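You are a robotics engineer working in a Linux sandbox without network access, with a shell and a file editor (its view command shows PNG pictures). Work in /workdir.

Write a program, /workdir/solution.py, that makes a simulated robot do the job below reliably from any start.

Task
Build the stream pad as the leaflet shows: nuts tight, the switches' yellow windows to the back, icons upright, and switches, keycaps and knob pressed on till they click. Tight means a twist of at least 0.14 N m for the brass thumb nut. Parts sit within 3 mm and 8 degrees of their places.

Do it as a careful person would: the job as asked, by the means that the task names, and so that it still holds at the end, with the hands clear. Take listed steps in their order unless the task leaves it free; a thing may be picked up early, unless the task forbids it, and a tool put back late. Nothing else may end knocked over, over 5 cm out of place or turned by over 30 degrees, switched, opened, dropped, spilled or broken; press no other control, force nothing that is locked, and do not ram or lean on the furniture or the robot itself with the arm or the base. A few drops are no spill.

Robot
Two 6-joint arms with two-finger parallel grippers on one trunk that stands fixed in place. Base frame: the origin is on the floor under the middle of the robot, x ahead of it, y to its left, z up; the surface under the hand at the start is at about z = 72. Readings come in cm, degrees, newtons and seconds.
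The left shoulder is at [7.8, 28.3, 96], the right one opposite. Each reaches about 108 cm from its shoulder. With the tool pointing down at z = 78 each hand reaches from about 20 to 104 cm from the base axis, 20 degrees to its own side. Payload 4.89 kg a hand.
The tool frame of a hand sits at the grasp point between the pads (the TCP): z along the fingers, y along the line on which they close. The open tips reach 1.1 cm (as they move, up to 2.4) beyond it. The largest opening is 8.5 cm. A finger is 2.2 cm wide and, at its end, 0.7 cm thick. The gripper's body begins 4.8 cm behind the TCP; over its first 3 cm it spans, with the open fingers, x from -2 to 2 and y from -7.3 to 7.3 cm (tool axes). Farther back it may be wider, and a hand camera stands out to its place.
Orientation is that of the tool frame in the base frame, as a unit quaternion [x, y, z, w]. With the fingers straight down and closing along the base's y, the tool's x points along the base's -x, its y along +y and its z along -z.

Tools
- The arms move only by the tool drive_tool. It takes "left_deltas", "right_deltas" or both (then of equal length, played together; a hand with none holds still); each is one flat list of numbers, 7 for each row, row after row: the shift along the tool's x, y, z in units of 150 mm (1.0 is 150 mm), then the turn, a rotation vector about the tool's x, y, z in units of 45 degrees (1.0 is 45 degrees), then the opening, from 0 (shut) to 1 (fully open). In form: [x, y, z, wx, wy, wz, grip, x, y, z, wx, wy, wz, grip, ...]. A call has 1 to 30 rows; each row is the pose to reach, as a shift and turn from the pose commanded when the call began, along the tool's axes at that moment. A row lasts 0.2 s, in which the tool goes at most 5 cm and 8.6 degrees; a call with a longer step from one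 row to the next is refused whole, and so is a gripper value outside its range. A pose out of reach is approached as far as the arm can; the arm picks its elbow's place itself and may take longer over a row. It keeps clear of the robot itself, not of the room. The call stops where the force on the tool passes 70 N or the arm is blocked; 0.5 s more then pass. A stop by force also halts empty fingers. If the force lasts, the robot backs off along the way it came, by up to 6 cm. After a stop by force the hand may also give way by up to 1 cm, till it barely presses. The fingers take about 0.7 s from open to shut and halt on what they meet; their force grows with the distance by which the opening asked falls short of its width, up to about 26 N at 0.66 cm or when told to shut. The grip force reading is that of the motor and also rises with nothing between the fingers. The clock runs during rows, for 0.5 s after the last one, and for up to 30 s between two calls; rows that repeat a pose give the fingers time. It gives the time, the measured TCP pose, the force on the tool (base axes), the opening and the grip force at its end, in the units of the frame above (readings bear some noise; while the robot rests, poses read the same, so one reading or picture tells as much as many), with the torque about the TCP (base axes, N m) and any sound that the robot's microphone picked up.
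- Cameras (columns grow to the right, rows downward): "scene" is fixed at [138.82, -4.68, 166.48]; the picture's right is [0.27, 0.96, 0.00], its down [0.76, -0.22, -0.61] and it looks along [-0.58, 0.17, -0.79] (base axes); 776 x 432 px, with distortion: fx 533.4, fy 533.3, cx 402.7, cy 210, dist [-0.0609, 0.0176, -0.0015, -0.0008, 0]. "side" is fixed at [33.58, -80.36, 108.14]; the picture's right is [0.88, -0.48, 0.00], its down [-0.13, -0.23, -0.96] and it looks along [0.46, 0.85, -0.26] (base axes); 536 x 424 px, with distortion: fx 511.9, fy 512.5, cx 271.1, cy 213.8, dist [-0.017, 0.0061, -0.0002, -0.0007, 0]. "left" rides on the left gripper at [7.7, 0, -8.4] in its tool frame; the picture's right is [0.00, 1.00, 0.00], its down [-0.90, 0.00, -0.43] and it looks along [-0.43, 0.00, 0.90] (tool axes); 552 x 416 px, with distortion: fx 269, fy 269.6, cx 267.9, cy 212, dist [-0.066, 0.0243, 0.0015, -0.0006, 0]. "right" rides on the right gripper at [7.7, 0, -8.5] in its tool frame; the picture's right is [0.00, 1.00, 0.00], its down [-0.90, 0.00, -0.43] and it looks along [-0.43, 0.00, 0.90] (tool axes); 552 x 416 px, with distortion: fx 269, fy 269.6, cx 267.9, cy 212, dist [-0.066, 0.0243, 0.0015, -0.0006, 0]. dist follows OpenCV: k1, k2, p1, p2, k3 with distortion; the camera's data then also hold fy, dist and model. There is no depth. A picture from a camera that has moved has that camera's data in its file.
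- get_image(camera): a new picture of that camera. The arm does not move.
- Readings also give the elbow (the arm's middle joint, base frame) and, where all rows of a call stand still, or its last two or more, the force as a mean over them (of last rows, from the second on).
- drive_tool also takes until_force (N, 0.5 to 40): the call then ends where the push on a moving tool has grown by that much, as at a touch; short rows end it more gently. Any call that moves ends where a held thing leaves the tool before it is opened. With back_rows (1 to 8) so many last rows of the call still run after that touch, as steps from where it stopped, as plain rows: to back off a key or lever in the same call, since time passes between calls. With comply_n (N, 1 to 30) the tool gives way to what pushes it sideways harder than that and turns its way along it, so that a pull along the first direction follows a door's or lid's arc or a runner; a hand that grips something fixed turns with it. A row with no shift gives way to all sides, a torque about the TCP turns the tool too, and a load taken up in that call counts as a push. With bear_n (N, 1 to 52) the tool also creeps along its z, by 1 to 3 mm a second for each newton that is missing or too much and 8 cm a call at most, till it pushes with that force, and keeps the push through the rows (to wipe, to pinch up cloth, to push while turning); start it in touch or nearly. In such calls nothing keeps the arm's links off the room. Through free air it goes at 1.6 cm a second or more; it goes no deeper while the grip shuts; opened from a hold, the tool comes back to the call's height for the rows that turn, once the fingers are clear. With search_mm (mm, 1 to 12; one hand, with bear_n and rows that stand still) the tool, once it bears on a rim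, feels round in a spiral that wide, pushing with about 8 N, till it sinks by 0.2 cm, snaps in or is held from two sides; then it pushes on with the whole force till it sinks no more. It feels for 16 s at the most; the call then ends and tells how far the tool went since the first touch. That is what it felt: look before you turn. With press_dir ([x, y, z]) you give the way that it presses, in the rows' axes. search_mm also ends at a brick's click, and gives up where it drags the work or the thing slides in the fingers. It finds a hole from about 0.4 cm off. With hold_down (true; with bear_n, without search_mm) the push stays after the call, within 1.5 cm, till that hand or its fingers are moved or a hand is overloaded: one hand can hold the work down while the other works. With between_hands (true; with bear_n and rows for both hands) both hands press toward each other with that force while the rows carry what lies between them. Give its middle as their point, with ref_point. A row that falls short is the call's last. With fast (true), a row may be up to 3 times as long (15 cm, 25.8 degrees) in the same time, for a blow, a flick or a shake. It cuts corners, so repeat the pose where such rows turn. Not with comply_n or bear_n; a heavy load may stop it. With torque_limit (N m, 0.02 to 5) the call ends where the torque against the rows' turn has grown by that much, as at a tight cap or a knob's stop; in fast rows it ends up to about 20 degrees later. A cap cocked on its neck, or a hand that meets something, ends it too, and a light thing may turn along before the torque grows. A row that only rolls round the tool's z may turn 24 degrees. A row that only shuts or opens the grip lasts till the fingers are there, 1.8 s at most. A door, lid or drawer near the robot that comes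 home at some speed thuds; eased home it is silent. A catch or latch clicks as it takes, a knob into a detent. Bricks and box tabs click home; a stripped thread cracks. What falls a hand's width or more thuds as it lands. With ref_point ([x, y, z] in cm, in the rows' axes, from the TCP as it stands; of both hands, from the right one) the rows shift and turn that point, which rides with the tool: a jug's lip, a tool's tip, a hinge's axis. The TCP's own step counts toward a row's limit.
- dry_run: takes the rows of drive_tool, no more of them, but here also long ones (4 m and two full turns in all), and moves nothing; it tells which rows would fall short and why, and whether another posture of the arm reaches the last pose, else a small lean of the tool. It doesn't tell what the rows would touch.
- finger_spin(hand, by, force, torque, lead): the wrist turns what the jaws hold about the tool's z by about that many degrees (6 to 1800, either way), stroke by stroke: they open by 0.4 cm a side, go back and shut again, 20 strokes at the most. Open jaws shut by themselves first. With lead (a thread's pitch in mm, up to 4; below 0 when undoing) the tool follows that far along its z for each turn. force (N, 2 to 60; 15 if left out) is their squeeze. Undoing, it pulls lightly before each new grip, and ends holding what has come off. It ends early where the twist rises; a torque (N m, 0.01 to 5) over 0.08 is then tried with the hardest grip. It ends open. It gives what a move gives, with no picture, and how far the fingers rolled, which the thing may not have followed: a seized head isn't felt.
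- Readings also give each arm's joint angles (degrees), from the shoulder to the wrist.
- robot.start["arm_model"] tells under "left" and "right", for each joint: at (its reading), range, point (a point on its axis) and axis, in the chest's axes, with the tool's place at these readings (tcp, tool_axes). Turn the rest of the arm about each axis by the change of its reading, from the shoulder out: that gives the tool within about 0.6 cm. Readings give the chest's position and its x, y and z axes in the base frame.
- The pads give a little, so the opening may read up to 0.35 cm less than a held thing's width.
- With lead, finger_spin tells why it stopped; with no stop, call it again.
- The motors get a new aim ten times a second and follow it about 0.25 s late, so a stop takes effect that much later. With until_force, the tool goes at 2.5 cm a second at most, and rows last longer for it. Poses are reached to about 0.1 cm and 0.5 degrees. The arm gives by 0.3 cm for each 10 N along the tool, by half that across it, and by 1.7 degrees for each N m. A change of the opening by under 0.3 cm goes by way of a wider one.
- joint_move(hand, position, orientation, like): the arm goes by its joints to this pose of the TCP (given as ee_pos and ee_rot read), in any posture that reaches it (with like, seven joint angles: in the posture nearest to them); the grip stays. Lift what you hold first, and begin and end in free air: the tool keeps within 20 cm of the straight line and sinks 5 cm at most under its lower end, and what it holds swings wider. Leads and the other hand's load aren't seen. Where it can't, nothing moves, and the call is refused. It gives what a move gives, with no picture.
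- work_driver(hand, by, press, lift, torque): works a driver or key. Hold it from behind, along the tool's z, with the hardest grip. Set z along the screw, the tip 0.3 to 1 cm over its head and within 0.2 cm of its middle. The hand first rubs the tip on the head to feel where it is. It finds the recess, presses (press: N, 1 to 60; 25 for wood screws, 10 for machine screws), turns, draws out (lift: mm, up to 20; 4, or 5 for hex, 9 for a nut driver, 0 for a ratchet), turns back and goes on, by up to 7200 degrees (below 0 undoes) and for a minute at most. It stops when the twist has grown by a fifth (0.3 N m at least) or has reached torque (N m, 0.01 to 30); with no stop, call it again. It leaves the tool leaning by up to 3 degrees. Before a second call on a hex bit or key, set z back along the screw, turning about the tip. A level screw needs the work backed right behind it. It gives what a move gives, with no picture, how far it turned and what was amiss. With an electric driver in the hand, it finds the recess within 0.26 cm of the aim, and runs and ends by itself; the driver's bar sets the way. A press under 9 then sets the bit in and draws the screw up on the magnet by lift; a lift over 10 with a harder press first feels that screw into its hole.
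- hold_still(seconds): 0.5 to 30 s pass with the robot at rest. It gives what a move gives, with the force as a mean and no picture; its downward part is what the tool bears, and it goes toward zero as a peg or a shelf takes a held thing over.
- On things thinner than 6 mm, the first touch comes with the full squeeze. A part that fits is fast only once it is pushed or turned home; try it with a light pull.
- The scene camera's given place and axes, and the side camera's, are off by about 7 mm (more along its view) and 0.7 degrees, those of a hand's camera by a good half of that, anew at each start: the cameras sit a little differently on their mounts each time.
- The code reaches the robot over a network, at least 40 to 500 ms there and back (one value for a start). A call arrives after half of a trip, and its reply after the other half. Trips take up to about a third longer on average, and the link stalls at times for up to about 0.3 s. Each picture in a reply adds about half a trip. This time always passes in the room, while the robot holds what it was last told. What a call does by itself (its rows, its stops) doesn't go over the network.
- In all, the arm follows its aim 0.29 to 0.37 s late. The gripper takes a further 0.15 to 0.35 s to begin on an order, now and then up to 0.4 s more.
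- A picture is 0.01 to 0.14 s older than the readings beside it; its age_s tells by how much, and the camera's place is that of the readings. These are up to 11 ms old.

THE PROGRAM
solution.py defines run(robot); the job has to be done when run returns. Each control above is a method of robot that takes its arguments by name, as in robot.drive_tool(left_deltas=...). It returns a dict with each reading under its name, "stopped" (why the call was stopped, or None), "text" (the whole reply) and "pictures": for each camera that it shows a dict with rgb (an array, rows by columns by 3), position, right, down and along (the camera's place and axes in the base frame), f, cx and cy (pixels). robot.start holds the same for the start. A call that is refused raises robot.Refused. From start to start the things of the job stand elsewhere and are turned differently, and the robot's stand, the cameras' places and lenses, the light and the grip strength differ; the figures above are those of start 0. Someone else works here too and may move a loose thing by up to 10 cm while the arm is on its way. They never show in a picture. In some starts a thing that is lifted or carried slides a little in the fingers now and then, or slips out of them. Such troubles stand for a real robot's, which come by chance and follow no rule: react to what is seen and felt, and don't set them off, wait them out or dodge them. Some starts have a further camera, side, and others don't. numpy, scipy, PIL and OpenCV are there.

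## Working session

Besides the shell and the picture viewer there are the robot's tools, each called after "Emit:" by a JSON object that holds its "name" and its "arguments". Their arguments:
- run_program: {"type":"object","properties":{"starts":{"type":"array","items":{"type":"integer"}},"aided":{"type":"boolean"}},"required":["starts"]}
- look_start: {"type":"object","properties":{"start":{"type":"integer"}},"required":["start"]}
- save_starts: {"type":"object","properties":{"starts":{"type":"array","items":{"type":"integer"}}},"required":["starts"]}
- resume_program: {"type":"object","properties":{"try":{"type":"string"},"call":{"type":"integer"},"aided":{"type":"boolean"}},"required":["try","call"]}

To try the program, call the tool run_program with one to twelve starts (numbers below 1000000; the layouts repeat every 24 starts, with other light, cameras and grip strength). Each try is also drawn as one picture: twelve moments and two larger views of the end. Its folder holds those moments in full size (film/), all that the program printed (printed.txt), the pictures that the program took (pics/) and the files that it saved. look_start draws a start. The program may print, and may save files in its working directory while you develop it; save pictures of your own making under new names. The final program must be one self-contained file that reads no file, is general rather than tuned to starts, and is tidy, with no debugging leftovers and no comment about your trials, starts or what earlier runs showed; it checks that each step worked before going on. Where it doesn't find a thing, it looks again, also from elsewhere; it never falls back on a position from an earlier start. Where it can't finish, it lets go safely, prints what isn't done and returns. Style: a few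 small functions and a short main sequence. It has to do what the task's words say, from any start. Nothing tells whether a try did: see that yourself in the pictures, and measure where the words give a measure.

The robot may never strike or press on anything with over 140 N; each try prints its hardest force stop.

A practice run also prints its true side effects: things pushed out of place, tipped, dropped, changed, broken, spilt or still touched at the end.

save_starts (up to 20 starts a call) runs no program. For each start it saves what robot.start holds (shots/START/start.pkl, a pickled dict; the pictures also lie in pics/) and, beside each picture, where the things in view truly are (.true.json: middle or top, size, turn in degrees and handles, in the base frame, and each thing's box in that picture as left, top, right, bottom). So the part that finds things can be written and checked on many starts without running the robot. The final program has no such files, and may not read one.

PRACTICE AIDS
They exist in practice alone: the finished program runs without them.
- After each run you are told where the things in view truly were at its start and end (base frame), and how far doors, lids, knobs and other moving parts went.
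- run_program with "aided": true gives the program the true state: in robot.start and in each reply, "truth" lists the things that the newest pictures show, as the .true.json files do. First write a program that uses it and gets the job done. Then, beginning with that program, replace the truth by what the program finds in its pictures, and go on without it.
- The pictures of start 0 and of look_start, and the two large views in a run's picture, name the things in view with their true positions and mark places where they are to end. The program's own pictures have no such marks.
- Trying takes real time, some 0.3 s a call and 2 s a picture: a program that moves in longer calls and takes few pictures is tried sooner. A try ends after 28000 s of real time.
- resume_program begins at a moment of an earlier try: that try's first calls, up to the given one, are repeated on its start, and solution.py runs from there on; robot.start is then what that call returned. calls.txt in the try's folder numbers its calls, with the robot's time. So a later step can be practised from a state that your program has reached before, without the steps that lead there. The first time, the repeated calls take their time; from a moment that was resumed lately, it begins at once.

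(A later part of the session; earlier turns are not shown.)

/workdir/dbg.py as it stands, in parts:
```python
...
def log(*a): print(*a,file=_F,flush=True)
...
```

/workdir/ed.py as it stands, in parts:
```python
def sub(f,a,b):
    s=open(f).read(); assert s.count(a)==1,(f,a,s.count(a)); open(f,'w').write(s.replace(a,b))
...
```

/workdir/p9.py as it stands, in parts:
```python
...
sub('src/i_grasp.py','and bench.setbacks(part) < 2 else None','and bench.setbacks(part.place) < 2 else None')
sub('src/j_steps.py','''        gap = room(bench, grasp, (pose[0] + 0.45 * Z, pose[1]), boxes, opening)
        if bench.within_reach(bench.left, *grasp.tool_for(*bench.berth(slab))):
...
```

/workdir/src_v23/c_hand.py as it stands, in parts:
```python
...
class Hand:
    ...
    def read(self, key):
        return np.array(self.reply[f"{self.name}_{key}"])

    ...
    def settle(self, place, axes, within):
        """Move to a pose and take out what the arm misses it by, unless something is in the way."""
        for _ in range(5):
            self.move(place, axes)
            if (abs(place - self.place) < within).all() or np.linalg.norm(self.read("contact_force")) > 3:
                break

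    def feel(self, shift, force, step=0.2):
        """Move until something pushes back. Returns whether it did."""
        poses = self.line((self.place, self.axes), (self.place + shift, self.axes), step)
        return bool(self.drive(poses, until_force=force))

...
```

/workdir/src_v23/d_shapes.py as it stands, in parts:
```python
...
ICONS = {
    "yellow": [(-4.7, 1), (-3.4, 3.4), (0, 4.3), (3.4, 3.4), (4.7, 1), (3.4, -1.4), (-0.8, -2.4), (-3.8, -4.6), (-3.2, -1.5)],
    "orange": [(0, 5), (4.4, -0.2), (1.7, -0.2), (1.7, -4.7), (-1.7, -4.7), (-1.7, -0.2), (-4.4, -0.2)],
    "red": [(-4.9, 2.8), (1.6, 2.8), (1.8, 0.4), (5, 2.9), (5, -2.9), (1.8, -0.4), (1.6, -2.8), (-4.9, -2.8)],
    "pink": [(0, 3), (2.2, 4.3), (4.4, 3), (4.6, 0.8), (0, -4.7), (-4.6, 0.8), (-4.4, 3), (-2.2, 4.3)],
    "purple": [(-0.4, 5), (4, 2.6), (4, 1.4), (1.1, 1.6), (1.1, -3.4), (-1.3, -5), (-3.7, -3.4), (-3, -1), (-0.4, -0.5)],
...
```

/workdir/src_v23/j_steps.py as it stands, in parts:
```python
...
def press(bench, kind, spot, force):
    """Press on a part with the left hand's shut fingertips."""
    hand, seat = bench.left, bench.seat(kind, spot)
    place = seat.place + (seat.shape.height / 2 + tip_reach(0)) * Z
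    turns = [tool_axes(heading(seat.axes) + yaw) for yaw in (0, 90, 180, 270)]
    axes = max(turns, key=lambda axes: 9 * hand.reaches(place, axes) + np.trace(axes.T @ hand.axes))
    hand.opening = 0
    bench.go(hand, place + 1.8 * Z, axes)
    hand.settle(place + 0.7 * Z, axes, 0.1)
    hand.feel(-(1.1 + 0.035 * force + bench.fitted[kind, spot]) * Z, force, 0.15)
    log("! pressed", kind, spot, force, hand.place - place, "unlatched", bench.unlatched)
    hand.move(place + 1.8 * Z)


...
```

```bash
cd /workdir && cat src/g_detect.py src/h_bench.py
```

```text
# ---------------------------------------------------------------- finding the loose parts

def disc(image, radius):
    """The image's mean over a disc of so many pixels round each pixel."""
    kernel = np.float32(np.hypot(*np.meshgrid(ticks(radius, 1), ticks(radius, 1))) <= radius)
    return cv2.filter2D(np.float32(image), -1, kernel / kernel.sum())


def peaks(strength, least, window, step):
    """Yields the pixels that are the strongest of their window on a plan, and how far each is from its middle."""
    for pixel in np.argwhere((strength == cv2.dilate(strength, np.ones((window, window)))) & (strength > least)):
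        yield tuple(pixel), np.r_[(pixel - (np.array(strength.shape) - 1) / 2) * step, 0]


def newcomers(views, middle, step=0.12):
    """Yields the places round a point at which the paired views show a part-sized thing that wasn't there before."""
    middles = middle + np.outer((-0.9, 0.2, 1.3, 2.4), Z)
    changes = [np.mean([1 - like_before(*(plan_view([v], point, (11, 17), step) for v in (view, view.before)), 1)
                        for view in views], axis=0) for point in middles]
    strengths = np.array([cv2.GaussianBlur(disc(change ** 2, 0.8 / step), (0, 0), 2) for change in changes])
    for pixel, offset in peaks(strengths.max(0), 0.15, 31, step):
        log("! change", middles[strengths.argmax(0)[pixel]] + offset, round(strengths.max(0)[pixel], 2))
        yield middles[strengths.argmax(0)[pixel]] + offset


def blobs(view, level, step=0.16):
    """Yields the places of the part-sized spots that stand out in a view from above."""
    middle = np.r_[view.pose[0][:2], level]
    image = np.float32(plan_view([view], middle, (view.pose[0][2] - level) * np.array([1.0, 0.8]), step))
    ground = cv2.medianBlur(np.uint8(np.clip(image * 100, 0, 255)), 37) / np.float32(100)
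    apart = np.min([np.linalg.norm(tones(image) - tones(ground * shade), axis=-1) for shade in (0.72, 0.86, 1.0)], 0)
    apart = np.clip(apart - 1.2, 0, 1)
    strength = cv2.GaussianBlur(1.25 * disc(apart, 1.0 / step) - disc(apart, 2.0 / step), (0, 0), 2)
    for _, offset in peaks(strength, 0.2, 13, step):
        if (abs(view.project(middle + offset) - (view.centre[0], CLEAR_ROWS / 2 + 8)) < (250, CLEAR_ROWS / 2 - 8)).all():
            yield middle + offset


def likely_kinds(sight):
    """The kinds of part whose main colours fill the middle of a sight."""
    middle = sight.radius[::3, ::3] < 1.1
    colours, ground = sight.colours[::3, ::3][middle], sight.ground[::3, ::3][middle]
    share = {name: np.mean(likeness(colours, shades(name, sight.view)) > np.maximum(ground, 0.3)) for name in MATERIALS}
    share.update(nut=share["brass"], knob=share["black"], switch=share["black"] + share["white"] + 3 * share["stem"])
    return [kind for kind in SHAPES if share[kind] > 0.17]


def stands_out(views, ground):
    """Whether there is more than flat print at a point of the ground: a thing looks different from another side."""
    plans = [cv2.GaussianBlur(tones(plan_view([view], ground, (1.3, 1.3), 0.07)), (0, 0), 2) for view in views]
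    change = plans[0] - plans[-1]
    return len(views) < 2 or np.linalg.norm(change - np.median(change, axis=(0, 1)), axis=-1).mean() > 0.9


LEAST_SCORE = {"switch": 0.6, "knob": 1.2, "nut": 2.0, **dict.fromkeys(ICONS, 1.6)}


class Part:
    """A small part at the pose that was measured or is wanted for it."""

    def __init__(self, kind, place, axes, score=0.0):
        self.kind, self.shape, self.place, self.axes, self.score = kind, SHAPES[kind], place, axes, score

    @property
    def tilt(self):
        return angle_between(self.axes[:, 2], Z)

    @property
    def box(self):
        yaw = heading(self.axes)
        points = self.shape.points @ self.axes.T @ turn(yaw * Z)
        half_x, half_y, top = points.max(0)
        sizes = (half_x, half_y, 0) if self.shape.square else (0, 0, np.hypot(*points.T[:2]).max())
        return (*self.place[:2], yaw, *sizes, self.place[2] + top)

    def distance(self, place):
        return np.linalg.norm((self.place - place)[:2])

    def shows_in(self, view):
        score = Sight(view, self.place, shaded=True).score(self.shape, self.place[None], self.axes[None])[0]
        return score > LEAST_SCORE[self.kind] / 2 - 0.55


def recognise(views, middle, shifts=(X, Y, Z), strictness=1):
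    """The part that the views show near a point, if there is one. A switch's dark underside looks much like the knob."""
    sights = [Sight(view, middle) for view in views]
    kinds = sorted({kind for sight in sights for kind in likely_kinds(sight)})
    fits = [(kind, *fit_pose(sights, SHAPES[kind], middle, shifts)) for kind in kinds]
    parts = [Part(kind, place, axes, score) for kind, score, place, axes in fits if score > strictness * LEAST_SCORE[kind]]
    return max(parts, key=lambda part: part.score - 0.6 * (part.kind == "knob"), default=None)


# ---------------------------------------------------------------- the workbench

# The rails and the leaflet's easel, from the board's middle: (x, y, half length, half width, height).
FITTINGS = [(0, 22.85, 13, 0.45, 1.0), (0, 33.15, 13, 0.45, 1.0), (29, 43, 11.3, 22.5, 7), (30.4, 43, 9.9, 22.5, 33)]
# The share of its edges that shows a slab to be where it is expected.
SURE_SHARES = {CASE: 0.25, CIRCUIT: 0.62, FOAM: 0.4, PLATE: 0.68}
TRAVEL_HEIGHT = 10
SURVEY_ANGLES = [(-70, -12), (0, 5), (70, -12)]
# How far above the case's top each part's foot is when it is home.
SEAT_HEIGHTS = {"nut": 0.65, "switch": 0.16, "knob": 0.73, **dict.fromkeys(ICONS, 1.37)}


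def gripper_spheres(opening):
    """The hand as spheres (x, y, z, radius) in the tool's frame."""
    tip = tip_reach(opening)
    fingers = [(x, side * (opening / 2 + y), tip - back, 0)
               for back, thickness in ((0, 0.7), (0.7, 0.8), (1.5, 1.0), (2.5, 1.5), (4.5, 2.8))
               for x in (-1.1, -0.55, 0, 0.55, 1.1) for y in (0, thickness) for side in (-1, 1)]
    body = [(0, y, -6.8, 2.4) for y in (-5.2, -2, 2, 5.2)]
    return np.array(fingers + body + [(*LENS_PLACE, 2.4), (0, 0, -10, 5.8), (0, 0, -14, 6.4), (0, 0, -19, 6.4), (0, 0, -25, 7.5)])


def clearance(boxes, spheres, place, axes):
    """The least gap between the posed spheres and the boxes, each (x, y, yaw, half x, half y, rounding, top)."""
    centres = place + spheres[:, :3] @ axes.T
    x, y, yaw, half_x, half_y, rounding, top = boxes.T[:, :, None]
    local = (centres[:, 0] - x + 1j * (centres[:, 1] - y)) * np.exp(-1j * np.radians(yaw))
    dx, dy, above = abs(local.real) - half_x, abs(local.imag) - half_y, centres[:, 2] - top
    beside = np.hypot(np.maximum(dx, 0), np.maximum(dy, 0)) + np.minimum(np.maximum(dx, dy), 0) - rounding
    gaps = np.hypot(np.maximum(beside, 0), np.maximum(above, 0)) + np.minimum(np.maximum(beside, above), 0)
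    return (gaps - spheres[:, 3]).min()


def box_on(pose, x, y, half_x, half_y, height):
    return (*(pose[0] + pose[1] @ (x, y, 0))[:2], heading(pose[1]), half_x, half_y, 0, pose[0][2] + height)


class Bench:
    """The two hands and all that they know of the things on the table."""

    def __init__(self, robot):
        self.left, self.right = self.hands = Hand(robot, "left"), Hand(robot, "right")
        self.poses = {}  # of the slabs that aren't on the pad
        self.layers = []  # the slabs on the pad
        self.loose = []  # the small parts that lie about
        self.fitted = {}  # the small parts on the pad, as (kind, spot): by how much each stands proud
        self.records = {}  # of the pad and the holder: views of it in good order, and its pose then
        self.mishaps = []  # the places where something went wrong
        self.busy = self.left  # the hand that isn't parked

    @property
    def level(self):
        """The height of the work board's top."""
        return self.poses[BOARD][0][2] if self.poses else 72.9

    def berth(self, slab):
        place, axes = self.poses[BOARD]
        return place + axes @ (*BERTHS[slab], slab.rise), axes

    def seat(self, kind, spot):
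        """A part as it sits or is to sit on the pad."""
        place, axes = self.poses[CASE]
        height = SEAT_HEIGHTS[kind] + self.fitted.get((kind, spot), 0) + SHAPES[kind].height / 2
        return Part(kind, place + axes @ (*spot, height), axes)

    @property
    def unlatched(self):
        """How many of the parts on the pad have yet to click, or have popped out since."""
        return sum(kind != "nut" for kind, _ in self.fitted) - self.left.clicks - self.right.clicks

    @property
    def stack(self):
        return sum(layer.thickness for layer in self.layers)

    def fixtures(self, without=None):
        """The table, what belongs on it and the pad as far as it is built, as boxes."""
        rows = [(0, 0, 0, 999, 999, 0, self.level - BOARD.thickness)]
        rows += [box_on(pose, 0, 0, *slab.half, abs(pose[1][2, :2]) @ slab.half) for slab, pose in self.poses.items()
                 if slab is not without]
        if self.poses:
            rows += [box_on(self.poses[BOARD], *fitting) for fitting in FITTINGS]
            rows += [box_on(self.poses[CASE], 0, 0, *PLATE.half, self.stack)]
        return np.array(rows + [self.seat(*job).box for job in self.fitted])

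    def boxes(self, without=None):
        """All that a hand must keep clear of."""
        rows = [part.box for part in self.loose if part is not without]
        if self.poses:
            rows += [box_on(self.poses[CASE], *pin, 0.3, 0.3, 2.05) for pin in STUDS + KEYS[:len(self.layers) > 0]]
        return np.r_[self.fixtures(without), np.reshape(rows, (-1, 7))]

    def floor(self, place):
        """The height of what lies under a point."""
        return max(box[6] for box in self.fixtures() if clearance(box[None], np.zeros((1, 4)), place * (1, 1, 0), DOWN) < 0)

    def park(self, hand):
        if hand.place[2] < self.level + TRAVEL_HEIGHT:
            hand.rise(self.level + TRAVEL_HEIGHT - hand.place[2])
        hand.move(np.r_[56, hand.base[1] * 1.2, self.level + 25], DOWN, brisk=True)

    def go(self, hand, place, axes):
        """Take a hand to a pose, just high enough over what is in the way. The other hand makes room first."""
        if self.busy is not hand:
            self.park(self.left if hand is self.right else self.right)
            self.busy = hand
        spheres, boxes = np.r_[gripper_spheres(hand.opening), np.reshape(hand.load, (-1, 4))], self.boxes()
        for height in self.level + np.array([0, 6.5, 8, TRAVEL_HEIGHT]):
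            start, end = (np.r_[p[:2], max(p[2], height)] for p in (hand.place, place))
            if all(clearance(boxes, spheres, *pose) > 0.9 for pose in hand.line((start, hand.axes), (end, axes), 1)):
                break
        if start[2] > hand.place[2] + 0.2:
            hand.move(start, brisk=not hand.load)
        hand.move(end, axes, brisk=not hand.load)
        if end[2] > place[2]:
            hand.move(place, axes, brisk=not hand.load)

    def within_reach(self, hand, place, axes):
        raised = np.r_[place[:2], max(place[2], self.level + TRAVEL_HEIGHT)]
        return hand.reaches(place, axes) and hand.reaches(raised, axes)

    def viewpoint(self, hand, target, yaw, pitch=0, distance=16.5):
        """A free pose that shows the target, turned by about yaw from the arm's heading; it leans out if it must."""
        outward = unit((target - hand.base) * (1, 1, 0))
        spheres, boxes = gripper_spheres(FULL_OPENING), self.boxes()
        for lean, more in itertools.product((0, 12, 24, 36, 48), (0, 2.5, 5)):
            turned = np.degrees(np.arctan2(outward[1], outward[0])) + np.clip(yaw * (1 + lean / 30), -140, 140)
            pose = aim_camera(target, turn(lean * np.cross(outward, Z)) @ tool_axes(turned, pitch), distance + more)
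            if self.within_reach(hand, *pose) and clearance(boxes, spheres, *pose) > 1.3:
                return pose
        return None

    def views(self, hand, target, angles, distance=16.5):
        """Pictures of a point from each (yaw, pitch) that the hand can take up."""
        hand.opening, views = FULL_OPENING, []
        for yaw, pitch in angles:
            pose = self.viewpoint(hand, target, yaw, pitch, distance)
            if pose:
                self.go(hand, *pose)
                views.append(hand.look())
        if not views:
            raise Trouble("no view of that place")
        return views

    def nearer_hand(self, place):
        return min(self.hands, key=lambda hand: np.linalg.norm(place - hand.base) - 4 * (hand is self.busy))

    def scan(self, x=80, pitch=-LENS_TILT):
        """Pictures from above, in a row along the table."""
        views = []
        for hand, side, stops in ((self.right, -1, (-7, -21, -35, -49)), (self.left, 1, (0, 14, 28, 42, 56))):
            hand.opening = FULL_OPENING
            for y in stops:
                pose = aim_camera(np.array([x, y + (x - 80) * 0.7, self.level]), tool_axes(90 * side, pitch), 26)
                if self.within_reach(hand, *pose):
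                    self.go(hand, *pose)
                    views.append(hand.look())
        return views

    def calibrate(self, hand, slab):
        """Make a hand's camera exact by looking at a slab from all sides. Returns where that puts the board."""
        angles = [(-135, 10), (-80, -35), (-25, 8), (25, -30), (80, 10), (135, -25)]
        for _ in range(2):
            miss, pose = fit_mount(self.views(hand, self.poses[slab][0], angles, 20), slab, self.poses[slab])
            if miss < 0.4:
                self.poses[slab] = pose
                return pose[0] - self.poses[BOARD][1] @ (*BERTHS[slab], slab.rise)
            hand.mount[:] = 0
        raise Trouble(f"the {hand.name} camera's views don't agree")

    def set_up(self):
        """Find the board and the things on it."""
        views = self.scan()
        self.poses[BOARD] = spot(views, BOARD, np.array([80, 5, self.level]), (30, 58), 0.3)[1]
        self.poses.update({slab: self.berth(slab) for slab in BERTHS})
        middles = self.calibrate(self.left, (PLATE, FOAM)[len(self.mishaps) % 2]), self.calibrate(self.right, HOLDER)
        log("! board", middles[0], middles[1] - middles[0], heading(self.poses[BOARD][1]))
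        if np.linalg.norm(middles[0] - middles[1]) > 1.5:
            raise Trouble("the hands don't agree on where the board is")
        self.poses[BOARD] = refine(views, BOARD, (np.mean(middles, 0), self.poses[BOARD][1]), reaches=(4, 2.5, 1.5))[1]
        self.poses.update({slab: self.berth(slab) for slab in (CASE, TRAY, *LAYERS)})
        self.records[HOLDER] = self.survey(HOLDER), self.poses[HOLDER]
        self.take_stock(views)

    def add(self, parts):
        """List the parts that aren't known yet, the likeliest first."""
        for part in sorted(filter(None, parts), key=lambda part: -part.score):
            known = self.loose + [self.seat(*job) for job in self.fitted if job[0] == part.kind]
            if all(np.linalg.norm(other.place - part.place) > 1.2 for other in known):
                self.loose.append(part)

    def take_stock(self, views):
        """List the loose parts that the views show on the board and the table."""
        seen = []
        for view in views:
            for place in blobs(view, self.level + 0.4):
                height, eye = self.floor(place) + 0.7, view.pose[0]
                if height < self.level + 1.8:
                    seen.append(recognise([view], place + (place - eye) * (height - place[2]) / (place - eye)[2], (X, Y)))
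        self.add(seen)

    def setbacks(self, place, within=2):
        """How often something has gone wrong at a place."""
        return sum(np.linalg.norm((place - other)[:2]) < within for other in self.mishaps)

    def pick(self, options, place, within=2):
        """The option of most worth; the more often things have gone wrong at the place, the more it is left to chance."""
        spread = 0.3 * max(self.setbacks(place, within) - 1, 0)
        whims = np.random.default_rng(len(self.mishaps)).normal(0, spread, len(options))
        return options[np.argmax(whims + [option[0] for option in options])][1:]

    def examine(self, guess):
        """Look at a listed part and its neighbours from close by. Returns what truly lies there."""
        hand, twist = self.nearer_hand(guess.place), (0, 40, -40)[self.setbacks(guess.place) % 3]
        angles = [(twist - 55, 0), (twist + 55, 0)]
        views = self.views(hand, guess.place, angles[::1 if hand.posture(hand.place, hand.axes)[2] > 0 else -1])
        for old in [part for part in self.loose if part.distance(guess.place) < 4.5]:
            self.loose.remove(old)
            if stands_out(views, np.r_[old.place[:2], self.floor(old.place)]):
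                part = recognise(views, old.place)
                if part and all(map(part.shows_in, views)):
                    self.add([self.straightened(part, views)])
                elif old is not guess:
                    self.add([old])
        return next((part for part in self.loose if part.distance(guess.place) < 1.3), None)

    def straightened(self, part, views):
        """The part standing upright on what is under it, if the views bear that out; else as it is."""
        middle = np.r_[part.place[:2], self.floor(part.place) + part.shape.height / 2]
        score, place, axes = fit_upright([Sight(view, middle) for view in views], part.shape, middle)
        upright = score > (0.75 if part.tilt < 9 else 0.93) * part.score and abs(place[2] - part.place[2]) < 0.5
        return Part(part.kind, place, axes, part.score) if upright else part

    def searches(self, kind):
        """Search ever more widely for a part, and yield after each search the kinds that are worth a close look."""
        yield [kind]
        self.take_stock(self.scan())
        yield [kind]
        yield SHAPES
        for x in (70, 88, 60):
            self.take_stock(self.scan(x))
            yield [kind]

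    def find(self, kind):
        """A loose part of that kind, measured from close by."""
        for kinds in self.searches(kind):
            guesses = [part for part in self.loose if part.kind in kinds]
            for guess in sorted(guesses, key=lambda part: (part.kind != kind, self.setbacks(part.place) > 1, -part.score)):
                part = self.examine(guess)
                if part and part.kind == kind:
                    return part
                log("! examined", guess.kind, guess.place, "%.1f" % guess.score, "->", part and part.kind)
        raise Trouble(f"no {kind} is to be seen")

    def locate(self, slab):
        """Measure a slab where it was last known. If it isn't there, search round that place from higher up."""
        last = pose = self.poses[slab]
        least = SURE_SHARES[slab]
        for distance in (26, 34, 42, None):
            views = self.views(self.left, pose[0], SURVEY_ANGLES, 19)
            share, pose = max((fit_slab(views, slab, pose, (reach, 3, 1.5)) for reach in (4, 9)), key=lambda fit: fit[0])
            log("! locate", round(share, 2), pose[0], turn_vector(pose[1]))
            if share > least:
                self.poses[slab] = pose
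                return views
            if distance:
                views = self.views(self.left, last[0], [(-20, -12), (-100, -12), (60, -12)], distance)
                fits = [fit_slab(views, slab, pose), *search_slab(views, slab, last[0], self.level)]
                (share, pose), least = max(fits, key=lambda fit: fit[0]), min(least, 0.32)
                log("! searched", round(share, 2), pose[0], turn_vector(pose[1]))
        raise Trouble("a piece of the pad isn't to be seen")

    def track_pad(self, views):
        """Follow the pad, which a push may shift, by the rims of the plate, its holes and what is on it."""
        rims = {hole[:2]: hole for hole in KEY_HOLES[1:]}
        for kind, spot in self.fitted:
            half, height, _ = SHAPES[kind].rims[0]
            height += SEAT_HEIGHTS[kind] + self.fitted[kind, spot] - self.stack
            rims[spot] = *spot, height, half, not SHAPES[kind].square
        place, axes = self.poses[CASE]
        pad = Slab((*PLATE.half * 2, 0), 0, PLATE.colour, rims.values())
        fits = [refine(views, pad, (place + self.stack * Z, axes), reaches=(reach, 2.5, 1.5)) for reach in (3, 6, 12)]
        share, (top, axes) = max(fits, key=lambda fit: fit[0])
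        log("! pad", round(share, 2), top - place - self.stack * Z, round(heading(axes), 2))
        if share < 0.3:
            raise Trouble("the pad isn't where it was")
        self.poses[CASE] = top - self.stack * Z, axes

    def survey(self, slab):
        """Views of the pad or the holder, each paired with the one on record from the same place."""
        if slab is CASE:
            views = self.locate(CASE)
            self.track_pad(views)
        else:
            views = self.views(self.right, self.poses[slab][0], SURVEY_ANGLES, 19)
        earlier, was = self.records.get(slab, ([], None))
        for view in views if earlier else ():
            carried = [old.carried(was, self.poses[slab]) for old in earlier]
            view.before = min(carried, key=lambda old: np.linalg.norm(old.pose[0] - view.pose[0]))
        return views

    def stray(self, slab):
        """A part that has come to lie on or against the pad or the holder, if there is one."""
        views, (middle, axes) = self.survey(slab), self.poses[slab]
        for place in newcomers(views, middle):
            part = recognise(views, place, strictness=0) or Part("switch", place, axes)
            log("! newcomer", part.kind, part.place, "tilt %.0f score %.1f" % (part.tilt, part.score))
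            margin = 2.2 if part.score > 0.4 * LEAST_SCORE[part.kind] else 0
            if (abs((part.place - middle) @ axes)[:2] < slab.half + margin).all() and self.setbacks(part.place) < 5:
                self.loose = [other for other in self.loose if other.distance(part.place) > 1.2] + [part]
                return part
        return None
```

```bash
cd /workdir && cat src/i_grasp.py; cat e0.py; cat undefined.py; cat rep.sh; ls runs
```

```text
# ---------------------------------------------------------------- taking things up

# How far above a part's foot the fingertips hold it for fitting.
GRIP_HEIGHTS = {"nut": 0.55, "switch": 0.74, "knob": 1.15, **dict.fromkeys(ICONS, 0.6)}
# How far above its seat a part that misses it meets the pad, and how far above it is let go.
APPROACHES = {"nut": (1.4, 0.2), "switch": (0.5, 0.24), "knob": (1.1, 0.7), **dict.fromkeys(ICONS, (0.42, 0.25))}


class Grasp:
    """A hand's hold on a thing: the thing's pose in the tool's frame, and the opening with which to reach for it."""

    def __init__(self, hand, offset, axes, opening):
        self.hand, self.offset, self.axes, self.opening = hand, np.array(offset, float), axes, opening

    def tool_for(self, place, axes):
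        tool = axes @ self.axes.T
        return place - tool @ self.offset, tool

    def held_at(self, place, axes):
        return place + axes @ self.offset, axes @ self.axes


def room(bench, grasp, pose, boxes, opening):
    """The gap that the hand leaves to all else when it holds the thing at a pose; far below zero out of reach."""
    tool = grasp.tool_for(*pose)
    return clearance(boxes, gripper_spheres(opening), *tool) if bench.within_reach(grasp.hand, *tool) else -9


def closings(part, rough=False):
    """Yields the ways to close on a part: the tool's yaw, the part's axes once squeezed, and its width till then.

    Rough ones take no heed of its faces, and leave it to the part to turn between the fingers.
    """
    if rough:
        normals = turn(np.outer(np.arange(0, 360, 22.5), Z)) @ X
    elif part.shape.square:
        normals = np.r_[part.axes.T[:2], -part.axes.T[:2]]
    else:
        level = unit(np.cross(Z, part.axes[:, 2]) + 0.01 * X)
        normals = turn(np.outer(np.arange(0, 360, 30 if part.tilt < 15 else 180), Z)) @ level
    for normal in normals:
        across = unit(normal * (1, 1, 0))
        if angle_between(normal, across) < 46:
            width = 2 * abs(part.shape.points @ part.axes.T @ across).max()
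            yield np.degrees(np.arctan2(-across[0], across[1])), turn(swing(normal, across)) @ part.axes, width


def fitting_grasp(bench, part, seat):
    """The best grasp from straight above with which one hand can take the part to its seat, if there is one."""
    boxes, best = bench.boxes(part), (0, None)
    depth = tip_reach(1.7) + GRIP_HEIGHTS[part.kind] - part.shape.height / 2
    holds = [(0, 0), (-0.3, 0), (0.3, 0), (0, 0.06)] if part.shape.square else [(0, 0)]
    goals = [seat.axes] if part.shape.square else seat.axes @ turn(np.outer(np.arange(0, 360, 45), Z))
    for hand, (yaw, axes, width), (aside, higher), gap in itertools.product(bench.hands, closings(part), holds, (1.3, 0.5)):
        grasp = Grasp(hand, (aside, 0, depth + higher), tool_axes(yaw).T @ axes, width + gap)
        here = room(bench, grasp, (part.place, axes), boxes, grasp.opening)
        for goal in goals if here > 0.12 else ():
            there = room(bench, grasp, (seat.place + APPROACHES[part.kind][1] * Z, goal), boxes, width)
            rolls = [abs(hand.posture(*grasp.tool_for(*pose))[2]) for pose in ((part.place, axes), (seat.place, goal))]
            worth = 3 + min(here, 0.4) + 3 * min(there, 0.3) + 0.3 * gap - 2 * abs(aside) - sum(rolls) / 700
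            worth += 0.3 * (hand is bench.busy) - higher * (1.5 if part.kind in ICONS else 15)
            if there > -0.3 and worth > best[0]:
                best = worth, (grasp, axes, goal)
    return best[1]


def righting_grasps(bench, part, rough):
    """Yields grasps that may lean, each with its worth, the part's axes in it and the tool's pitch for setting down."""
    boxes, pitches = bench.boxes(part), (-30, 0, 30) if rough else range(-56, 33, 8)
    boxes = boxes[np.hypot(*(boxes[:, :2] - part.place[:2]).T) < 25 + np.hypot(*boxes[:, 3:5].T)]
    for hand, (yaw, axes, width), pitch in itertools.product(bench.hands, closings(part, rough), pitches):
        tool, (ahead, _, up) = tool_axes(yaw, pitch), turn(-yaw * Z) @ axes[:, 2]
        lean = np.degrees(np.arctan2(ahead, up))
        end_pitch = 0 if rough else np.clip(pitch + lean, -58, 34)
        left = 180 if rough else abs(pitch + lean - end_pitch)
        if not bench.within_reach(hand, part.place - 2.4 * tool[:, 2], tool):
            continue
        extent = -(part.shape.points @ part.axes.T @ tool[:, 2]).min()
        covers = [cover for cover in (0.35, 0.1, -0.15, -0.28) if extent + cover > 0.3]
        for aside, cover, gap in itertools.product((0, -0.35, 0.35, -0.7, 0.7), covers, (1.0, 0.4, 1.6)[:2 + rough]):
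            grasp = Grasp(hand, (aside, 0, tip_reach(1.7) - cover), tool.T @ axes, width + gap)
            here = min(room(bench, grasp, (part.place, axes), boxes, opening) for opening in (width, width + gap))
            end_tool = tool_axes(0, end_pitch)
            foot = (part.shape.points @ grasp.axes.T + grasp.offset) @ end_tool[2]
            drop = max(foot.min() - (gripper_spheres(width)[:, :3] @ end_tool[2]).min(), 0)
            worth = 8 * min(here, 0.2) + 0.4 * gap + 1.5 * cover - 0.7 * abs(aside) - 4 * drop - width
            if here > -0.3:
                yield worth - left / 12 - (abs(pitch) + abs(end_pitch)) / 150, grasp, axes, end_pitch


def pick_up(bench, grasp, pose, still_there, widths):
    """Close the hand on the thing at that pose and lift it. The grasp is corrected for where the tool came to rest."""
    hand, (place, axes) = grasp.hand, grasp.tool_for(*pose)
    hand.opening = grasp.opening
    bench.go(hand, place + 3 * Z, axes)
    hand.settle(place + 1.8 * Z, axes, (0.1, 0.1, 0.3))
    if still_there and not still_there(hand.look()):
        raise Trouble("it has been moved")
    if hand.feel(place + 0.1 * Z - hand.place, 4, 0.3):
        hand.rise(0.1)
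        if hand.place[2] > place[2] + 0.75:
            hand.move(place + 3 * Z)
            raise Trouble("the fingers met something on the way down")
    else:
        hand.settle(place, axes, (0.12, 0.12, 0.04))
    hand.grip(0)
    grasp.offset = hand.axes.T @ (pose[0] - hand.place) * (1, 0, 1)
    if not widths[0] < hand.width < widths[1]:
        hand.let_go(1)
        raise Trouble("the grip missed")
    hand.rise(2.5)


def take_part(bench, part, grasp, axes, rough=False):
    bench.loose.remove(part)
    try:
        pick_up(bench, grasp, (part.place, axes), None if rough or bench.setbacks(part.place) else part.shows_in, (0.7, 2.7))
    except Trouble:
        bench.loose.append(part)
        raise
    grasp.hand.load = [(*grasp.offset, 1.1)]


def clear_spot(bench, part, grasp, pitch):
    """A pose for the held part on a free patch of the board that both hands can reach, with the tool at that pitch."""
    boxes, (middle, board_axes), options = bench.boxes(), bench.poses[BOARD], []
    for x, y, yaw in itertools.product(range(-11, 12, 3), range(-24, 19, 3), range(-135, 136, 45)):
        axes = tool_axes(yaw, pitch) @ grasp.axes
        place = middle + board_axes @ (x, y, -(part.shape.points @ axes[2]).min())
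        free = clearance(boxes[boxes[:, 6] > bench.level + 0.1], np.zeros((1, 4)), place, DOWN)
        handy = all(bench.within_reach(hand, place + 2 * Z, DOWN) for hand in (grasp.hand, bench.left))
        if free > 3 and handy and not bench.setbacks(place, 2.6):
            gap = room(bench, grasp, (place + 0.8 * Z, axes), boxes, 4)
            roll = abs(grasp.hand.posture(*grasp.tool_for(place, axes))[2])
            way = np.linalg.norm(place - grasp.hand.place)
            options.append((min(free, 6) + 5 * min(gap, 0.3) - way / 20 - roll / 200, place, axes))
    return max(options, key=lambda option: option[0])[1:]


def set_down(bench, part, grasp, pitch=0):
    """Put the held part on a free patch of the board."""
    hand, pose = grasp.hand, clear_spot(bench, part, grasp, pitch)
    place, axes = grasp.tool_for(*pose)
    bench.go(hand, place + 2.5 * Z, axes)
    hand.move(place + 1.0 * Z)
    hand.feel(-1.6 * Z, 2, 0.12)
    bench.loose.append(Part(part.kind, *pose, score=9))
    hand.let_go(1.5)


def bring_in(bench, part, rough=False):
    """Move a part that lies tipped, hemmed in or far off to where it can be taken from straight above."""
    options = list(righting_grasps(bench, part, rough)) or list(righting_grasps(bench, part, not rough))
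    if not options:
        bench.loose.remove(part)
        raise Trouble(f"no way to grip the {part.kind}")
    grasp, axes, pitch = bench.pick(options, part.place)
    log("! bring in", grasp.hand.name, grasp.offset, round(grasp.opening, 2), "tool y z", grasp.tool_for(part.place, axes)[1].T[1:].ravel(), "end", pitch, "room %.2f" % room(bench, grasp, (part.place, axes), bench.boxes(part), grasp.opening))
    take_part(bench, part, grasp, axes, rough)
    set_down(bench, part, grasp, pitch)


def fetch(bench, kind, spot):
    """Take up a part of that kind, upright and ready for its seat. Returns it, the grasp and its turn on the seat."""
    for attempt in range(6):
        part, seat = bench.find(kind), bench.seat(kind, spot)
        log("! found", kind, part.place, "tilt %.0f yaw %.0f score %.1f" % (part.tilt, heading(part.axes), part.score))
        well_seen = attempt > 0 or part.score > 1.8 * LEAST_SCORE[kind] or kind != "switch"
        plan = fitting_grasp(bench, part, seat) if part.tilt < 1 and well_seen and bench.setbacks(part.place) < 2 else None
        if plan:
            take_part(bench, part, *plan[:2])
            return part, plan[0], seat.axes.T @ plan[2]
        bring_in(bench, part)
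    raise Trouble(f"the {kind} won't stand upright")

import ast,builtins,sys
t=ast.parse(open(sys.argv[1] if len(sys.argv)>1 else 'solution.py').read()); d=set(dir(builtins)); u=set()
for n in ast.walk(t):
    if isinstance(n,(ast.FunctionDef,ast.ClassDef)): d.add(n.name)
    elif isinstance(n,ast.arg): d.add(n.arg)
    elif isinstance(n,ast.alias): d.add(n.asname or n.name)
    elif isinstance(n,ast.ExceptHandler): d.add(n.name)
    elif isinstance(n,ast.Name): (u if isinstance(n.ctx,ast.Load) else d).add(n.id)
if u-d: print('UNDEFINED',u-d)
#!/bin/bash
# rep.sh prefix : troubles per run
for d in runs/$1_start*; do echo "== $d $(grep -a '! wall' $d/log.txt)"; grep -a '=====\|TROUBLE\|DROPPED\|SPUN\|pop\|Failure:\|Error' $d/log.txt | awk '/=====/{job=$3 $4 $5; next} {sub(/^! /,""); gsub(/  +/," "); print "  " job ": " substr($0,1,'${2:-105}')}' | grep -v 'TROUBLE deliberate'; done
003_start0
004_start0
005_start0
006_start0
007_start0
008_start0
009_start0
010_start0
011_start0
012_start0
013_start0
013_start1
013_start2
013_start3
014_start13
014_start15
014_start20
014_start3
014_start4
014_start5
015_start27
015_start28
015_start29
015_start31
015_start33
015_start35
015_start37
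015_start39
015_start40
015_start43
015_start44
015_start46
016_start27
016_start28
016_start31
016_start33
016_start35
016_start37
016_start39
016_start44
017_start0
017_start2
018_start0
019_start1
019_start10
019_start11
019_start12
019_start2
019_start3
019_start4
019_start5
019_start6
019_start7
019_start8
019_start9
020_start2
021_start2
022_start2
023_start2
024_start13
024_start14
024_start15
024_start16
024_start17
024_start18
024_start19
024_start20
024_start21
024_start22
024_start23
024_start24
025_start18
025_start24
026_start24
027_start13
027_start14
027_start16
027_start19
027_start22
027_start24
027_start49
027_start50
027_start51
027_start52
027_start53
027_start54
028_start54
029_start54
030_start14
030_start50
030_start51
030_start52
030_start53
030_start54
030_start55
030_start56
030_start57
030_start58
030_start59
030_start60
031_start62
031_start63
031_start65
031_start66
031_start68
031_start69
031_start71
031_start77
031_start78
031_start80
031_start82
031_start84
```

```bash
cd /workdir && grep -a -B3 '! pressed' runs/031_start63/log.txt | cut -c1-200 | tail -60; grep -ah '! wall' runs/031*/log.txt
```

```text
--
815   l t1395  [79.75 20.3  81.26] F [ 0.6 -1.   0.3] w 0.02 
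816   l t1396  [79.8  20.21 80.13] F [0.  0.4 0.4] w 0.02 
817 ! l t1399 {'until_force': 24} [79.84 20.11 79.1 ] F [-6.6  1.7 20.6] w 0.02 
! pressed green (-1.2, 3.6) 24 [ 0.05 -0.11 -0.28] unlatched 1
--
821   l t1403  [79.9  17.85 80.45] F [-0.2 -1.   0.1] w 0.02 
822   l t1404  [79.74 17.82 79.38] F [ 0.6 -0.2  0.9] w 0.02 
823 ! l t1407 {'until_force': 24} [79.87 17.82 78.56] F [-4.9  1.7 22.6] w 0.02 
! pressed switch (-1.2, 1.2) 24 [ 0.06  0.   -0.11] unlatched 1
--
827   l t1411  [79.81 13.04 80.49] F [-0.4  0.5  0.4] w 0.02 
828   l t1412  [79.75 13.   79.33] F [-0.5 -0.7 -0.2] w 0.02 
829 ! l t1415 {'until_force': 24} [79.86 12.97 78.56] F [-6.9  1.6 20.7] w 0.02 
! pressed switch (-1.2, -3.6) 24 [ 0.03 -0.05 -0.11] unlatched 1
--
1483 ! l t2359  [79.87 20.11 81.12] F [-0.4 -0.4 -0.1] w 0.04 
1484   l t2360  [79.83 20.26 80.06] F [-0.1  1.2 -0.2] w 0.04 
1485 ! l t2362 {'until_force': 8} [79.81 20.21 79.19] F [-0.5 -0.4  1.7] w 0.04 STOP
! pressed green (-1.2, 3.6) 8 [ 0.    0.02 -0.2 ] unlatched 1
--
1487   l t2364  [79.83 17.8  80.44] F [ 0.1  0.8 -0.6] w 0.04 
1488   l t2365  [79.84 17.75 79.32] F [-0.9 -0.1  0.2] w 0.04 
1489 ! l t2368 {'until_force': 8} [79.88 17.83 78.61] F [0.4 0.3 1.3] w 0.04 STOP
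! pressed switch (-1.2, 1.2) 8 [ 0.06  0.04 -0.07] unlatched 1
--
1491   l t2370  [80.   12.93 80.57] F [-0.9  0.   0.2] w 0.04 
1492   l t2371  [79.83 13.01 79.46] F [0.9 0.4 0.9] w 0.04 
1493 ! l t2374 {'until_force': 8} [79.59 13.04 78.61] F [-0.4 -0.2  2.5] w 0.04 STOP
! pressed switch (-1.2, -3.6) 8 [-0.25  0.05 -0.07] unlatched 1
--
1495   l t2376  [79.95 20.32 81.25] F [-0.4  0.1  0.2] w 0.04 
1496   l t2377  [79.85 20.17 80.03] F [-0.4 -0.6 -0.4] w 0.04 
1497 ! l t2380 {'until_force': 15} [79.74 20.03 79.16] F [-0.9 -0.8  2.2] w 0.04 STOP
! pressed green (-1.2, 3.6) 15 [-0.07 -0.16 -0.23] unlatched 1
--
1500   l t2383  [79.94 17.8  79.31] F [-0.2  0.4  0.1] w 0.04 
1501   l t2384  [79.85 17.86 79.41] F [-0.4 -0.6  0.2] w 0.04 
1502 ! l t2387 {'until_force': 15} [79.85 17.85 78.59] F [0.1 0.2 1.3] w 0.04 STOP
! pressed switch (-1.2, 1.2) 15 [ 0.03  0.06 -0.09] unlatched 1
--
1504   l t2389  [79.71 12.96 80.57] F [ 0.3 -1.1  0.6] w 0.04 
1505   l t2390  [79.85 13.   79.46] F [-0.1 -0.5  0.5] w 0.04 
1506 ! l t2393 {'until_force': 15} [79.92 12.97 78.57] F [-4.5  0.7 13.3] w 0.04 
! pressed switch (-1.2, -3.6) 15 [ 0.08 -0.02 -0.11] unlatched 1
--
1510   l t2397  [79.92 20.09 80.09] F [ 0.5 -0.1 -0.5] w 0.04 
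1511   l t2398  [79.85 20.16 80.1 ] F [-0.9  0.  -0.4] w 0.04 
1512 ! l t2401 {'until_force': 24} [79.95 20.23 79.13] F [-6.1  0.8 21.3] w 0.04 
! pressed green (-1.2, 3.6) 24 [ 0.14  0.04 -0.26] unlatched 1
--
1518   l t2407  [79.83 17.82 79.51] F [ 0.2  0.  -0.5] w 0.04 
1519   l t2408  [79.81 17.84 79.32] F [-0.2  0.6 -0.7] w 0.04 
1520 ! l t2411 {'until_force': 24} [79.82 17.82 78.61] F [-0.4 -0.2  1.8] w 0.04 STOP
! pressed switch (-1.2, 1.2) 24 [ 0.    0.03 -0.07] unlatched 1
--
1522   l t2413  [79.84 13.08 80.48] F [ 0.4  0.1 -0.4] w 0.04 
1523   l t2414  [79.93 13.01 79.45] F [-1.2  0.4 -0.2] w 0.04 
1524 ! l t2417 {'until_force': 24} [79.86 12.94 78.58] F [-5.5  1.3 21.2] w 0.04 
! pressed switch (-1.2, -3.6) 24 [ 0.02 -0.05 -0.1 ] unlatched 1
! wall 3220 cpu 91
! wall 4901 cpu 236
! wall 3415 cpu 115
! wall 3152 cpu 56
! wall 3693 cpu 133
! wall 3770 cpu 130
! wall 3291 cpu 75
! wall 3412 cpu 82
! wall 3528 cpu 82
! wall 3309 cpu 99
! wall 4211 cpu 167
! wall 3087 cpu 67
```

```bash
cd /workdir && grep -ah -B1 '! pressed \(red\|orange\|yellow\|green\|blue\|purple\|pink\)' runs/031*/log.txt | grep -a until_force | cut -c1-200 | head -40
```

```text
549 ! l t1099 {'until_force': 8} [76.82 10.37 79.2 ] F [0.  0.2 1.6] w 0.0 STOP heard: snap
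579 ! l t1140 {'until_force': 8} [76.85 12.76 79.19] F [-0.1 -0.1 -0.2] w 0.0 STOP heard: snap
616 ! l t1193 {'until_force': 8} [77.02 15.25 79.19] F [0.6 0.2 1.8] w 0.01 STOP heard: snap
692 ! l t1304 {'until_force': 8} [74.38 10.47 79.18] F [ 0.5 -0.1  1.3] w 0.01 STOP heard: snap
728 ! l t1355 {'until_force': 8} [74.64 15.28 79.2 ] F [ 0.  -0.6  1.6] w 0.01 STOP heard: snap
761 ! l t1400 {'until_force': 8} [74.51 12.94 79.2 ] F [0.3 0.  1.5] w 0.0 STOP heard: snap
919 ! l t1625 {'until_force': 8} [74.31  8.2  79.19] F [-0.7 -0.3  1.8] w 0.0 STOP heard: snap
650 ! l t1181 {'until_force': 8} [82.17 15.45 79.18] F [ 0.8 -0.6  1.3] w 0.02 STOP heard: snap
684 ! l t1221 {'until_force': 8} [82.22 17.85 79.19] F [0.  0.5 0.5] w 0.0 STOP heard: snap
714 ! l t1260 {'until_force': 8} [82.26 20.18 79.2 ] F [0.3 0.  0.7] w 0.0 STOP heard: snap
743 ! l t1298 {'until_force': 8} [79.82 15.46 79.18] F [-0.3 -0.5  1.2] w 0.0 STOP heard: snap
789 ! l t1358 {'until_force': 8} [79.87 20.2  79.19] F [0.1 0.9 1.4] w 0.02 STOP heard: snap, pop
804 ! l t1380 {'until_force': 15} [79.7  20.2  79.13] F [-0.9 -0.8 12.9] w 0.02 
817 ! l t1399 {'until_force': 24} [79.84 20.11 79.1 ] F [-6.6  1.7 20.6] w 0.02 
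1485 ! l t2362 {'until_force': 8} [79.81 20.21 79.19] F [-0.5 -0.4  1.7] w 0.04 STOP
1497 ! l t2380 {'until_force': 15} [79.74 20.03 79.16] F [-0.9 -0.8  2.2] w 0.04 STOP
1512 ! l t2401 {'until_force': 24} [79.95 20.23 79.13] F [-6.1  0.8 21.3] w 0.04 
693 ! l t1291 {'until_force': 8} [77.26  0.34 79.2 ] F [-0.5  0.   1.7] w 0.0 STOP heard: snap
906 ! l t1600 {'until_force': 8} [77.36  2.56 79.2 ] F [-0.5  0.3  1.1] w 0.0 STOP heard: snap
940 ! l t1649 {'until_force': 8} [77.53  5.07 79.19] F [0.6 0.3 0.3] w 0.0 STOP heard: snap
968 ! l t1686 {'until_force': 8} [75.01  0.35 79.18] F [ 0.5 -0.1  0.7] w 0.01 STOP heard: snap
1002 ! l t1731 {'until_force': 8} [75.07  5.23 79.19] F [0.4 0.1 0.7] w 0.0 STOP heard: snap
1045 ! l t1790 {'until_force': 8} [75.04  2.69 79.18] F [-0.7 -1.3  0.9] w 0.0 STOP heard: snap
1079 ! l t1835 {'until_force': 8} [74.79 -2.09 79.18] F [-0.2  0.2  1.9] w 0.0 STOP heard: snap
570 ! l t1125 {'until_force': 8} [77.18  0.57 79.19] F [-1.   0.1  0.5] w 0.0 STOP heard: snap
611 ! l t1184 {'until_force': 8} [77.11  2.94 79.19] F [0.3 0.1 1.3] w 0.0 STOP heard: snap
645 ! l t1228 {'until_force': 8} [77.05  5.46 79.2 ] F [0.7 0.3 1. ] w 0.0 STOP heard: snap
676 ! l t1271 {'until_force': 8} [74.77  0.58 79.2 ] F [-0.3  0.2  1.3] w 0.0 STOP heard: snap
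801 ! l t1446 {'until_force': 8} [74.63  5.43 79.2 ] F [ 0.  -0.5  1.8] w 0.01 STOP heard: snap
840 ! l t1501 {'until_force': 8} [74.83  2.97 79.18] F [-0.5 -0.6  0.3] w 0.01 STOP heard: snap
876 ! l t1553 {'until_force': 8} [74.84 -1.98 79.18] F [0.2 0.4 1.8] w 0.01 STOP heard: snap
804 ! l t1519 {'until_force': 8} [72.43  5.26 79.2 ] F [-0.5 -0.3  1.6] w 0.0 STOP heard: snap
855 ! l t1597 {'until_force': 8} [72.35  7.7  79.2 ] F [ 0.2 -0.5  1.3] w 0.0 STOP heard: snap
893 ! l t1656 {'until_force': 8} [72.34 10.07 79.18] F [ 0.1 -0.4  1.1] w 0.01 STOP heard: snap
928 ! l t1709 {'until_force': 8} [70.02  5.27 79.21] F [ 0.1 -0.6  1.3] w 0.01 STOP heard: snap
959 ! l t1752 {'until_force': 8} [69.94 10.13 79.2 ] F [-0.1  0.4  0.6] w 0.01 STOP heard: snap
989 ! l t1792 {'until_force': 8} [70.01  7.68 79.17] F [ 0.4 -0.3  1.8] w 0.0 STOP heard: snap
1106 ! l t1959 {'until_force': 8} [70.12  2.79 79.21] F [-1.1 -0.4  1.5] w 0.0 STOP heard: snap
735 ! l t1377 {'until_force': 8} [76.75  0.38 79.2 ] F [-0.1 -0.6  1.5] w 0.0 STOP heard: snap
858 ! l t1562 {'until_force': 8} [76.99  2.64 79.21] F [-0.1  0.1  1.9] w 0.01 STOP heard: snap
```

```bash
cd /workdir && python3 - <<'P'
from ed import *
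f='src/j_steps.py'
sub(f,'''    """Press on a part with the left hand's shut fingertips."""
    hand, seat = bench.left, bench.seat(kind, spot)
''','''    """Press on a part with the left hand's shut fingertips; on a keycap gently at first, to spare its switch."""
    hand, seat, unlatched = bench.left, bench.seat(kind, spot), bench.unlatched
''')
sub(f,'''    hand.settle(place + 0.7 * Z, axes, 0.1)
    hand.feel(-(1.1 + 0.035 * force + bench.fitted[kind, spot]) * Z, force, 0.15)
    log("! pressed", kind, spot, force, hand.place - place, "unlatched", bench.unlatched)
''','''    for push in (0.4 * force, 0.7 * force, force) if kind in ICONS else (force,):
        hand.settle(place + 0.7 * Z, axes, 0.1)
        hand.feel(-(1.1 + 0.035 * push + bench.fitted[kind, spot]) * Z, push, min(push / 50, 0.15))
        log("! pressed", kind, spot, push, hand.place - place, "unlatched", bench.unlatched)
        if bench.unlatched != unlatched:
            break
''')
P
cat > final.py <<'P'
"""src/ -> tidy solution (no logging)."""
import glob,re,sys
text=''.join(open(f).read() for f in sorted(glob.glob('src/*.py')))
lines=[l for l in text.split('\n') if not re.match(r'\s*(log|keep)\(',l)]
open(sys.argv[1],'w').write('\n'.join(lines).rstrip('\n')+'\n')
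P
python3 final.py tmp/tidy.py && python3 undefined.py tmp/tidy.py && python3 -m py_compile tmp/tidy.py; awk 'length>120{print FILENAME":"NR": "length}' tmp/tidy.py | wc -l; awk 'length>120{print NR": "$0}' tmp/tidy.py; wc tmp/tidy.py; python3 -m pyflakes tmp/tidy.py; head -c 1500 runs/031_start62/calls.txt; ls runs/031_start62 runs/031_start62/pics | head -30
```

```text
21
293:     "brass": [(0.35, 0.32, 0.08), (0.6, 0.48, 0.22), (0.7, 0.48, 0.13), (1.1, 0.78, 0.27), (1.9, 1.45, 0.55), (2.2, 2.1, 1.8)],
305:     "yellow": [(-4.7, 1), (-3.4, 3.4), (0, 4.3), (3.4, 3.4), (4.7, 1), (3.4, -1.4), (-0.8, -2.4), (-3.8, -4.6), (-3.2, -1.5)],
309:     "purple": [(-0.4, 5), (4, 2.6), (4, 1.4), (1.1, 1.6), (1.1, -3.4), (-1.3, -5), (-3.7, -3.4), (-3, -1), (-0.4, -0.5)],
310:     "blue": [(-4.8, 1.7), (-2, 1.7), (1.7, 4.6), (1.7, 1), (4.3, 2), (4.3, -2), (1.7, -1), (1.7, -4.6), (-2, -1.7), (-4.8, -1.7)],
334:         steps = list(zip(profile, profile[1:])) + [((r + up * 0.04, z), (r - up * 0.04, z, "edge")) for r, z, up in rims]
395:     return np.float32(np.stack([np.log(light) / 0.11, (red - green) / light / 0.085, (blue - green) / light / 0.085], -1))
456:             votes = [(likes[name] - self.ground) / likeliest if name in likes else self.edges for name in shape.materials]
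596:     image, template = map(blueness if slab is CASE else tones, (plan_view(views, middle, half, step), slab.template(step)))
726:         if (abs(view.project(middle + offset) - (view.centre[0], CLEAR_ROWS / 2 + 8)) < (250, CLEAR_ROWS / 2 - 8)).all():
776:     """The part that the views show near a point, if there is one. A switch's dark underside looks much like the knob."""
780:     parts = [Part(kind, place, axes, score) for kind, score, place, axes in fits if score > strictness * LEAST_SCORE[kind]]
803:     return np.array(fingers + body + [(*LENS_PLACE, 2.4), (0, 0, -10, 5.8), (0, 0, -14, 6.4), (0, 0, -19, 6.4), (0, 0, -25, 7.5)])
877:         return max(box[6] for box in self.fixtures() if clearance(box[None], np.zeros((1, 4)), place * (1, 1, 0), DOWN) < 0)
980:                     seen.append(recognise([view], place + (place - eye) * (height - place[2]) / (place - eye)[2], (X, Y)))
988:         """The option of most worth; the more often things have gone wrong at the place, the more it is left to chance."""
1029:             for guess in sorted(guesses, key=lambda part: (part.kind != kind, self.setbacks(part.place) > 1, -part.score)):
1041:             share, pose = max((fit_slab(views, slab, pose, (reach, 3, 1.5)) for reach in (4, 9)), key=lambda fit: fit[0])
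1144:     for hand, (yaw, axes, width), (aside, higher), gap in itertools.product(bench.hands, closings(part), holds, (1.3, 0.5)):
1207:         pick_up(bench, grasp, (part.place, axes), None if rough or bench.setbacks(part.place) else part.shows_in, (0.7, 2.7))
1257:         plan = fitting_grasp(bench, part, seat) if part.tilt < 1 and well_seen and bench.setbacks(part.place) < 2 else None
1377:     """Lower the held part into the mouth of its seat. It isn't pushed home, since the fingers could tug it out again."""
 1590 10231 79940 tmp/tidy.py
1 1.4 s drive_tool
2 3.6 s drive_tool
3 3.7 s get_image
4 5.2 s drive_tool
5 5.3 s get_image
6 6.8 s drive_tool
7 7.0 s get_image
8 8.4 s drive_tool
9 8.6 s get_image
10 11.0 s drive_tool
11 13.4 s drive_tool
12 13.6 s get_image
13 15.1 s drive_tool
14 15.2 s get_image
15 16.6 s drive_tool
16 16.7 s get_image
17 18.3 s drive_tool
18 18.5 s get_image
19 20.0 s drive_tool
20 20.1 s get_image
21 24.0 s drive_tool
22 24.2 s get_image
23 26.3 s drive_tool
24 26.4 s get_image
25 28.5 s drive_tool
26 28.7 s get_image
27 30.6 s drive_tool
28 30.7 s get_image
29 32.5 s drive_tool
30 32.6 s get_image
31 34.6 s drive_tool
32 34.7 s get_image
33 38.0 s drive_tool
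34 40.5 s drive_tool
35 40.7 s get_image
36 43.0 s drive_tool
37 43.1 s get_image
38 45.2 s drive_tool
39 45.4 s get_image
40 47.3 s drive_tool
41 47.4 s get_image
42 49.5 s drive_tool
43 49.7 s get_image
44 51.6 s drive_tool
45 51.8 s get_image
46 56.2 s drive_tool
47 56.4 s get_image
48 58.3 s drive_tool
49 58.4 s get_image
50 60.3 s drive_tool
51 60.5 s get_image
52 74.6 s drive_tool
53 77.0 s drive_tool
54 78.8 s drive_tool
55 79.0 s get_image
56 80.9 s drive_tool
57 81.0 s get_image
58 82.9 s drive_tool
59 83.1 s get_image
60 86.3 s drive_tool
61 86.5 s get_image
62 88.5 s drive_tool
63 88.7 s get_image
64 90.6 s drive_tool
65 90.7 s get_image
66 92.5 s drive_tool
67 93.5 s drive_tool
68 94.5 s drive_tool
69 94.7 s get_image
70 96.8 s drive_tool
71 97.8 s drive_tool
72 99.9 s drive_tool
73 101.0 s drive_tool
74 102.4 s drivruns/031_start62:
calls.txt
film
film.png
log.pkl
log.txt
pics
printed.txt
solution.py

runs/031_start62/pics:
000_left.json
000_left.png
000_right.json
000_right.png
000_scene.json
000_scene.png
000_side.json
000_side.png
003_right.json
003_right.png
006_right.json
006_right.png
008_right.json
008_right.png
010_right.json
010_right.png
014_left.json
014_left.png
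016_left.json
python3.13: No module named pyflakes
```

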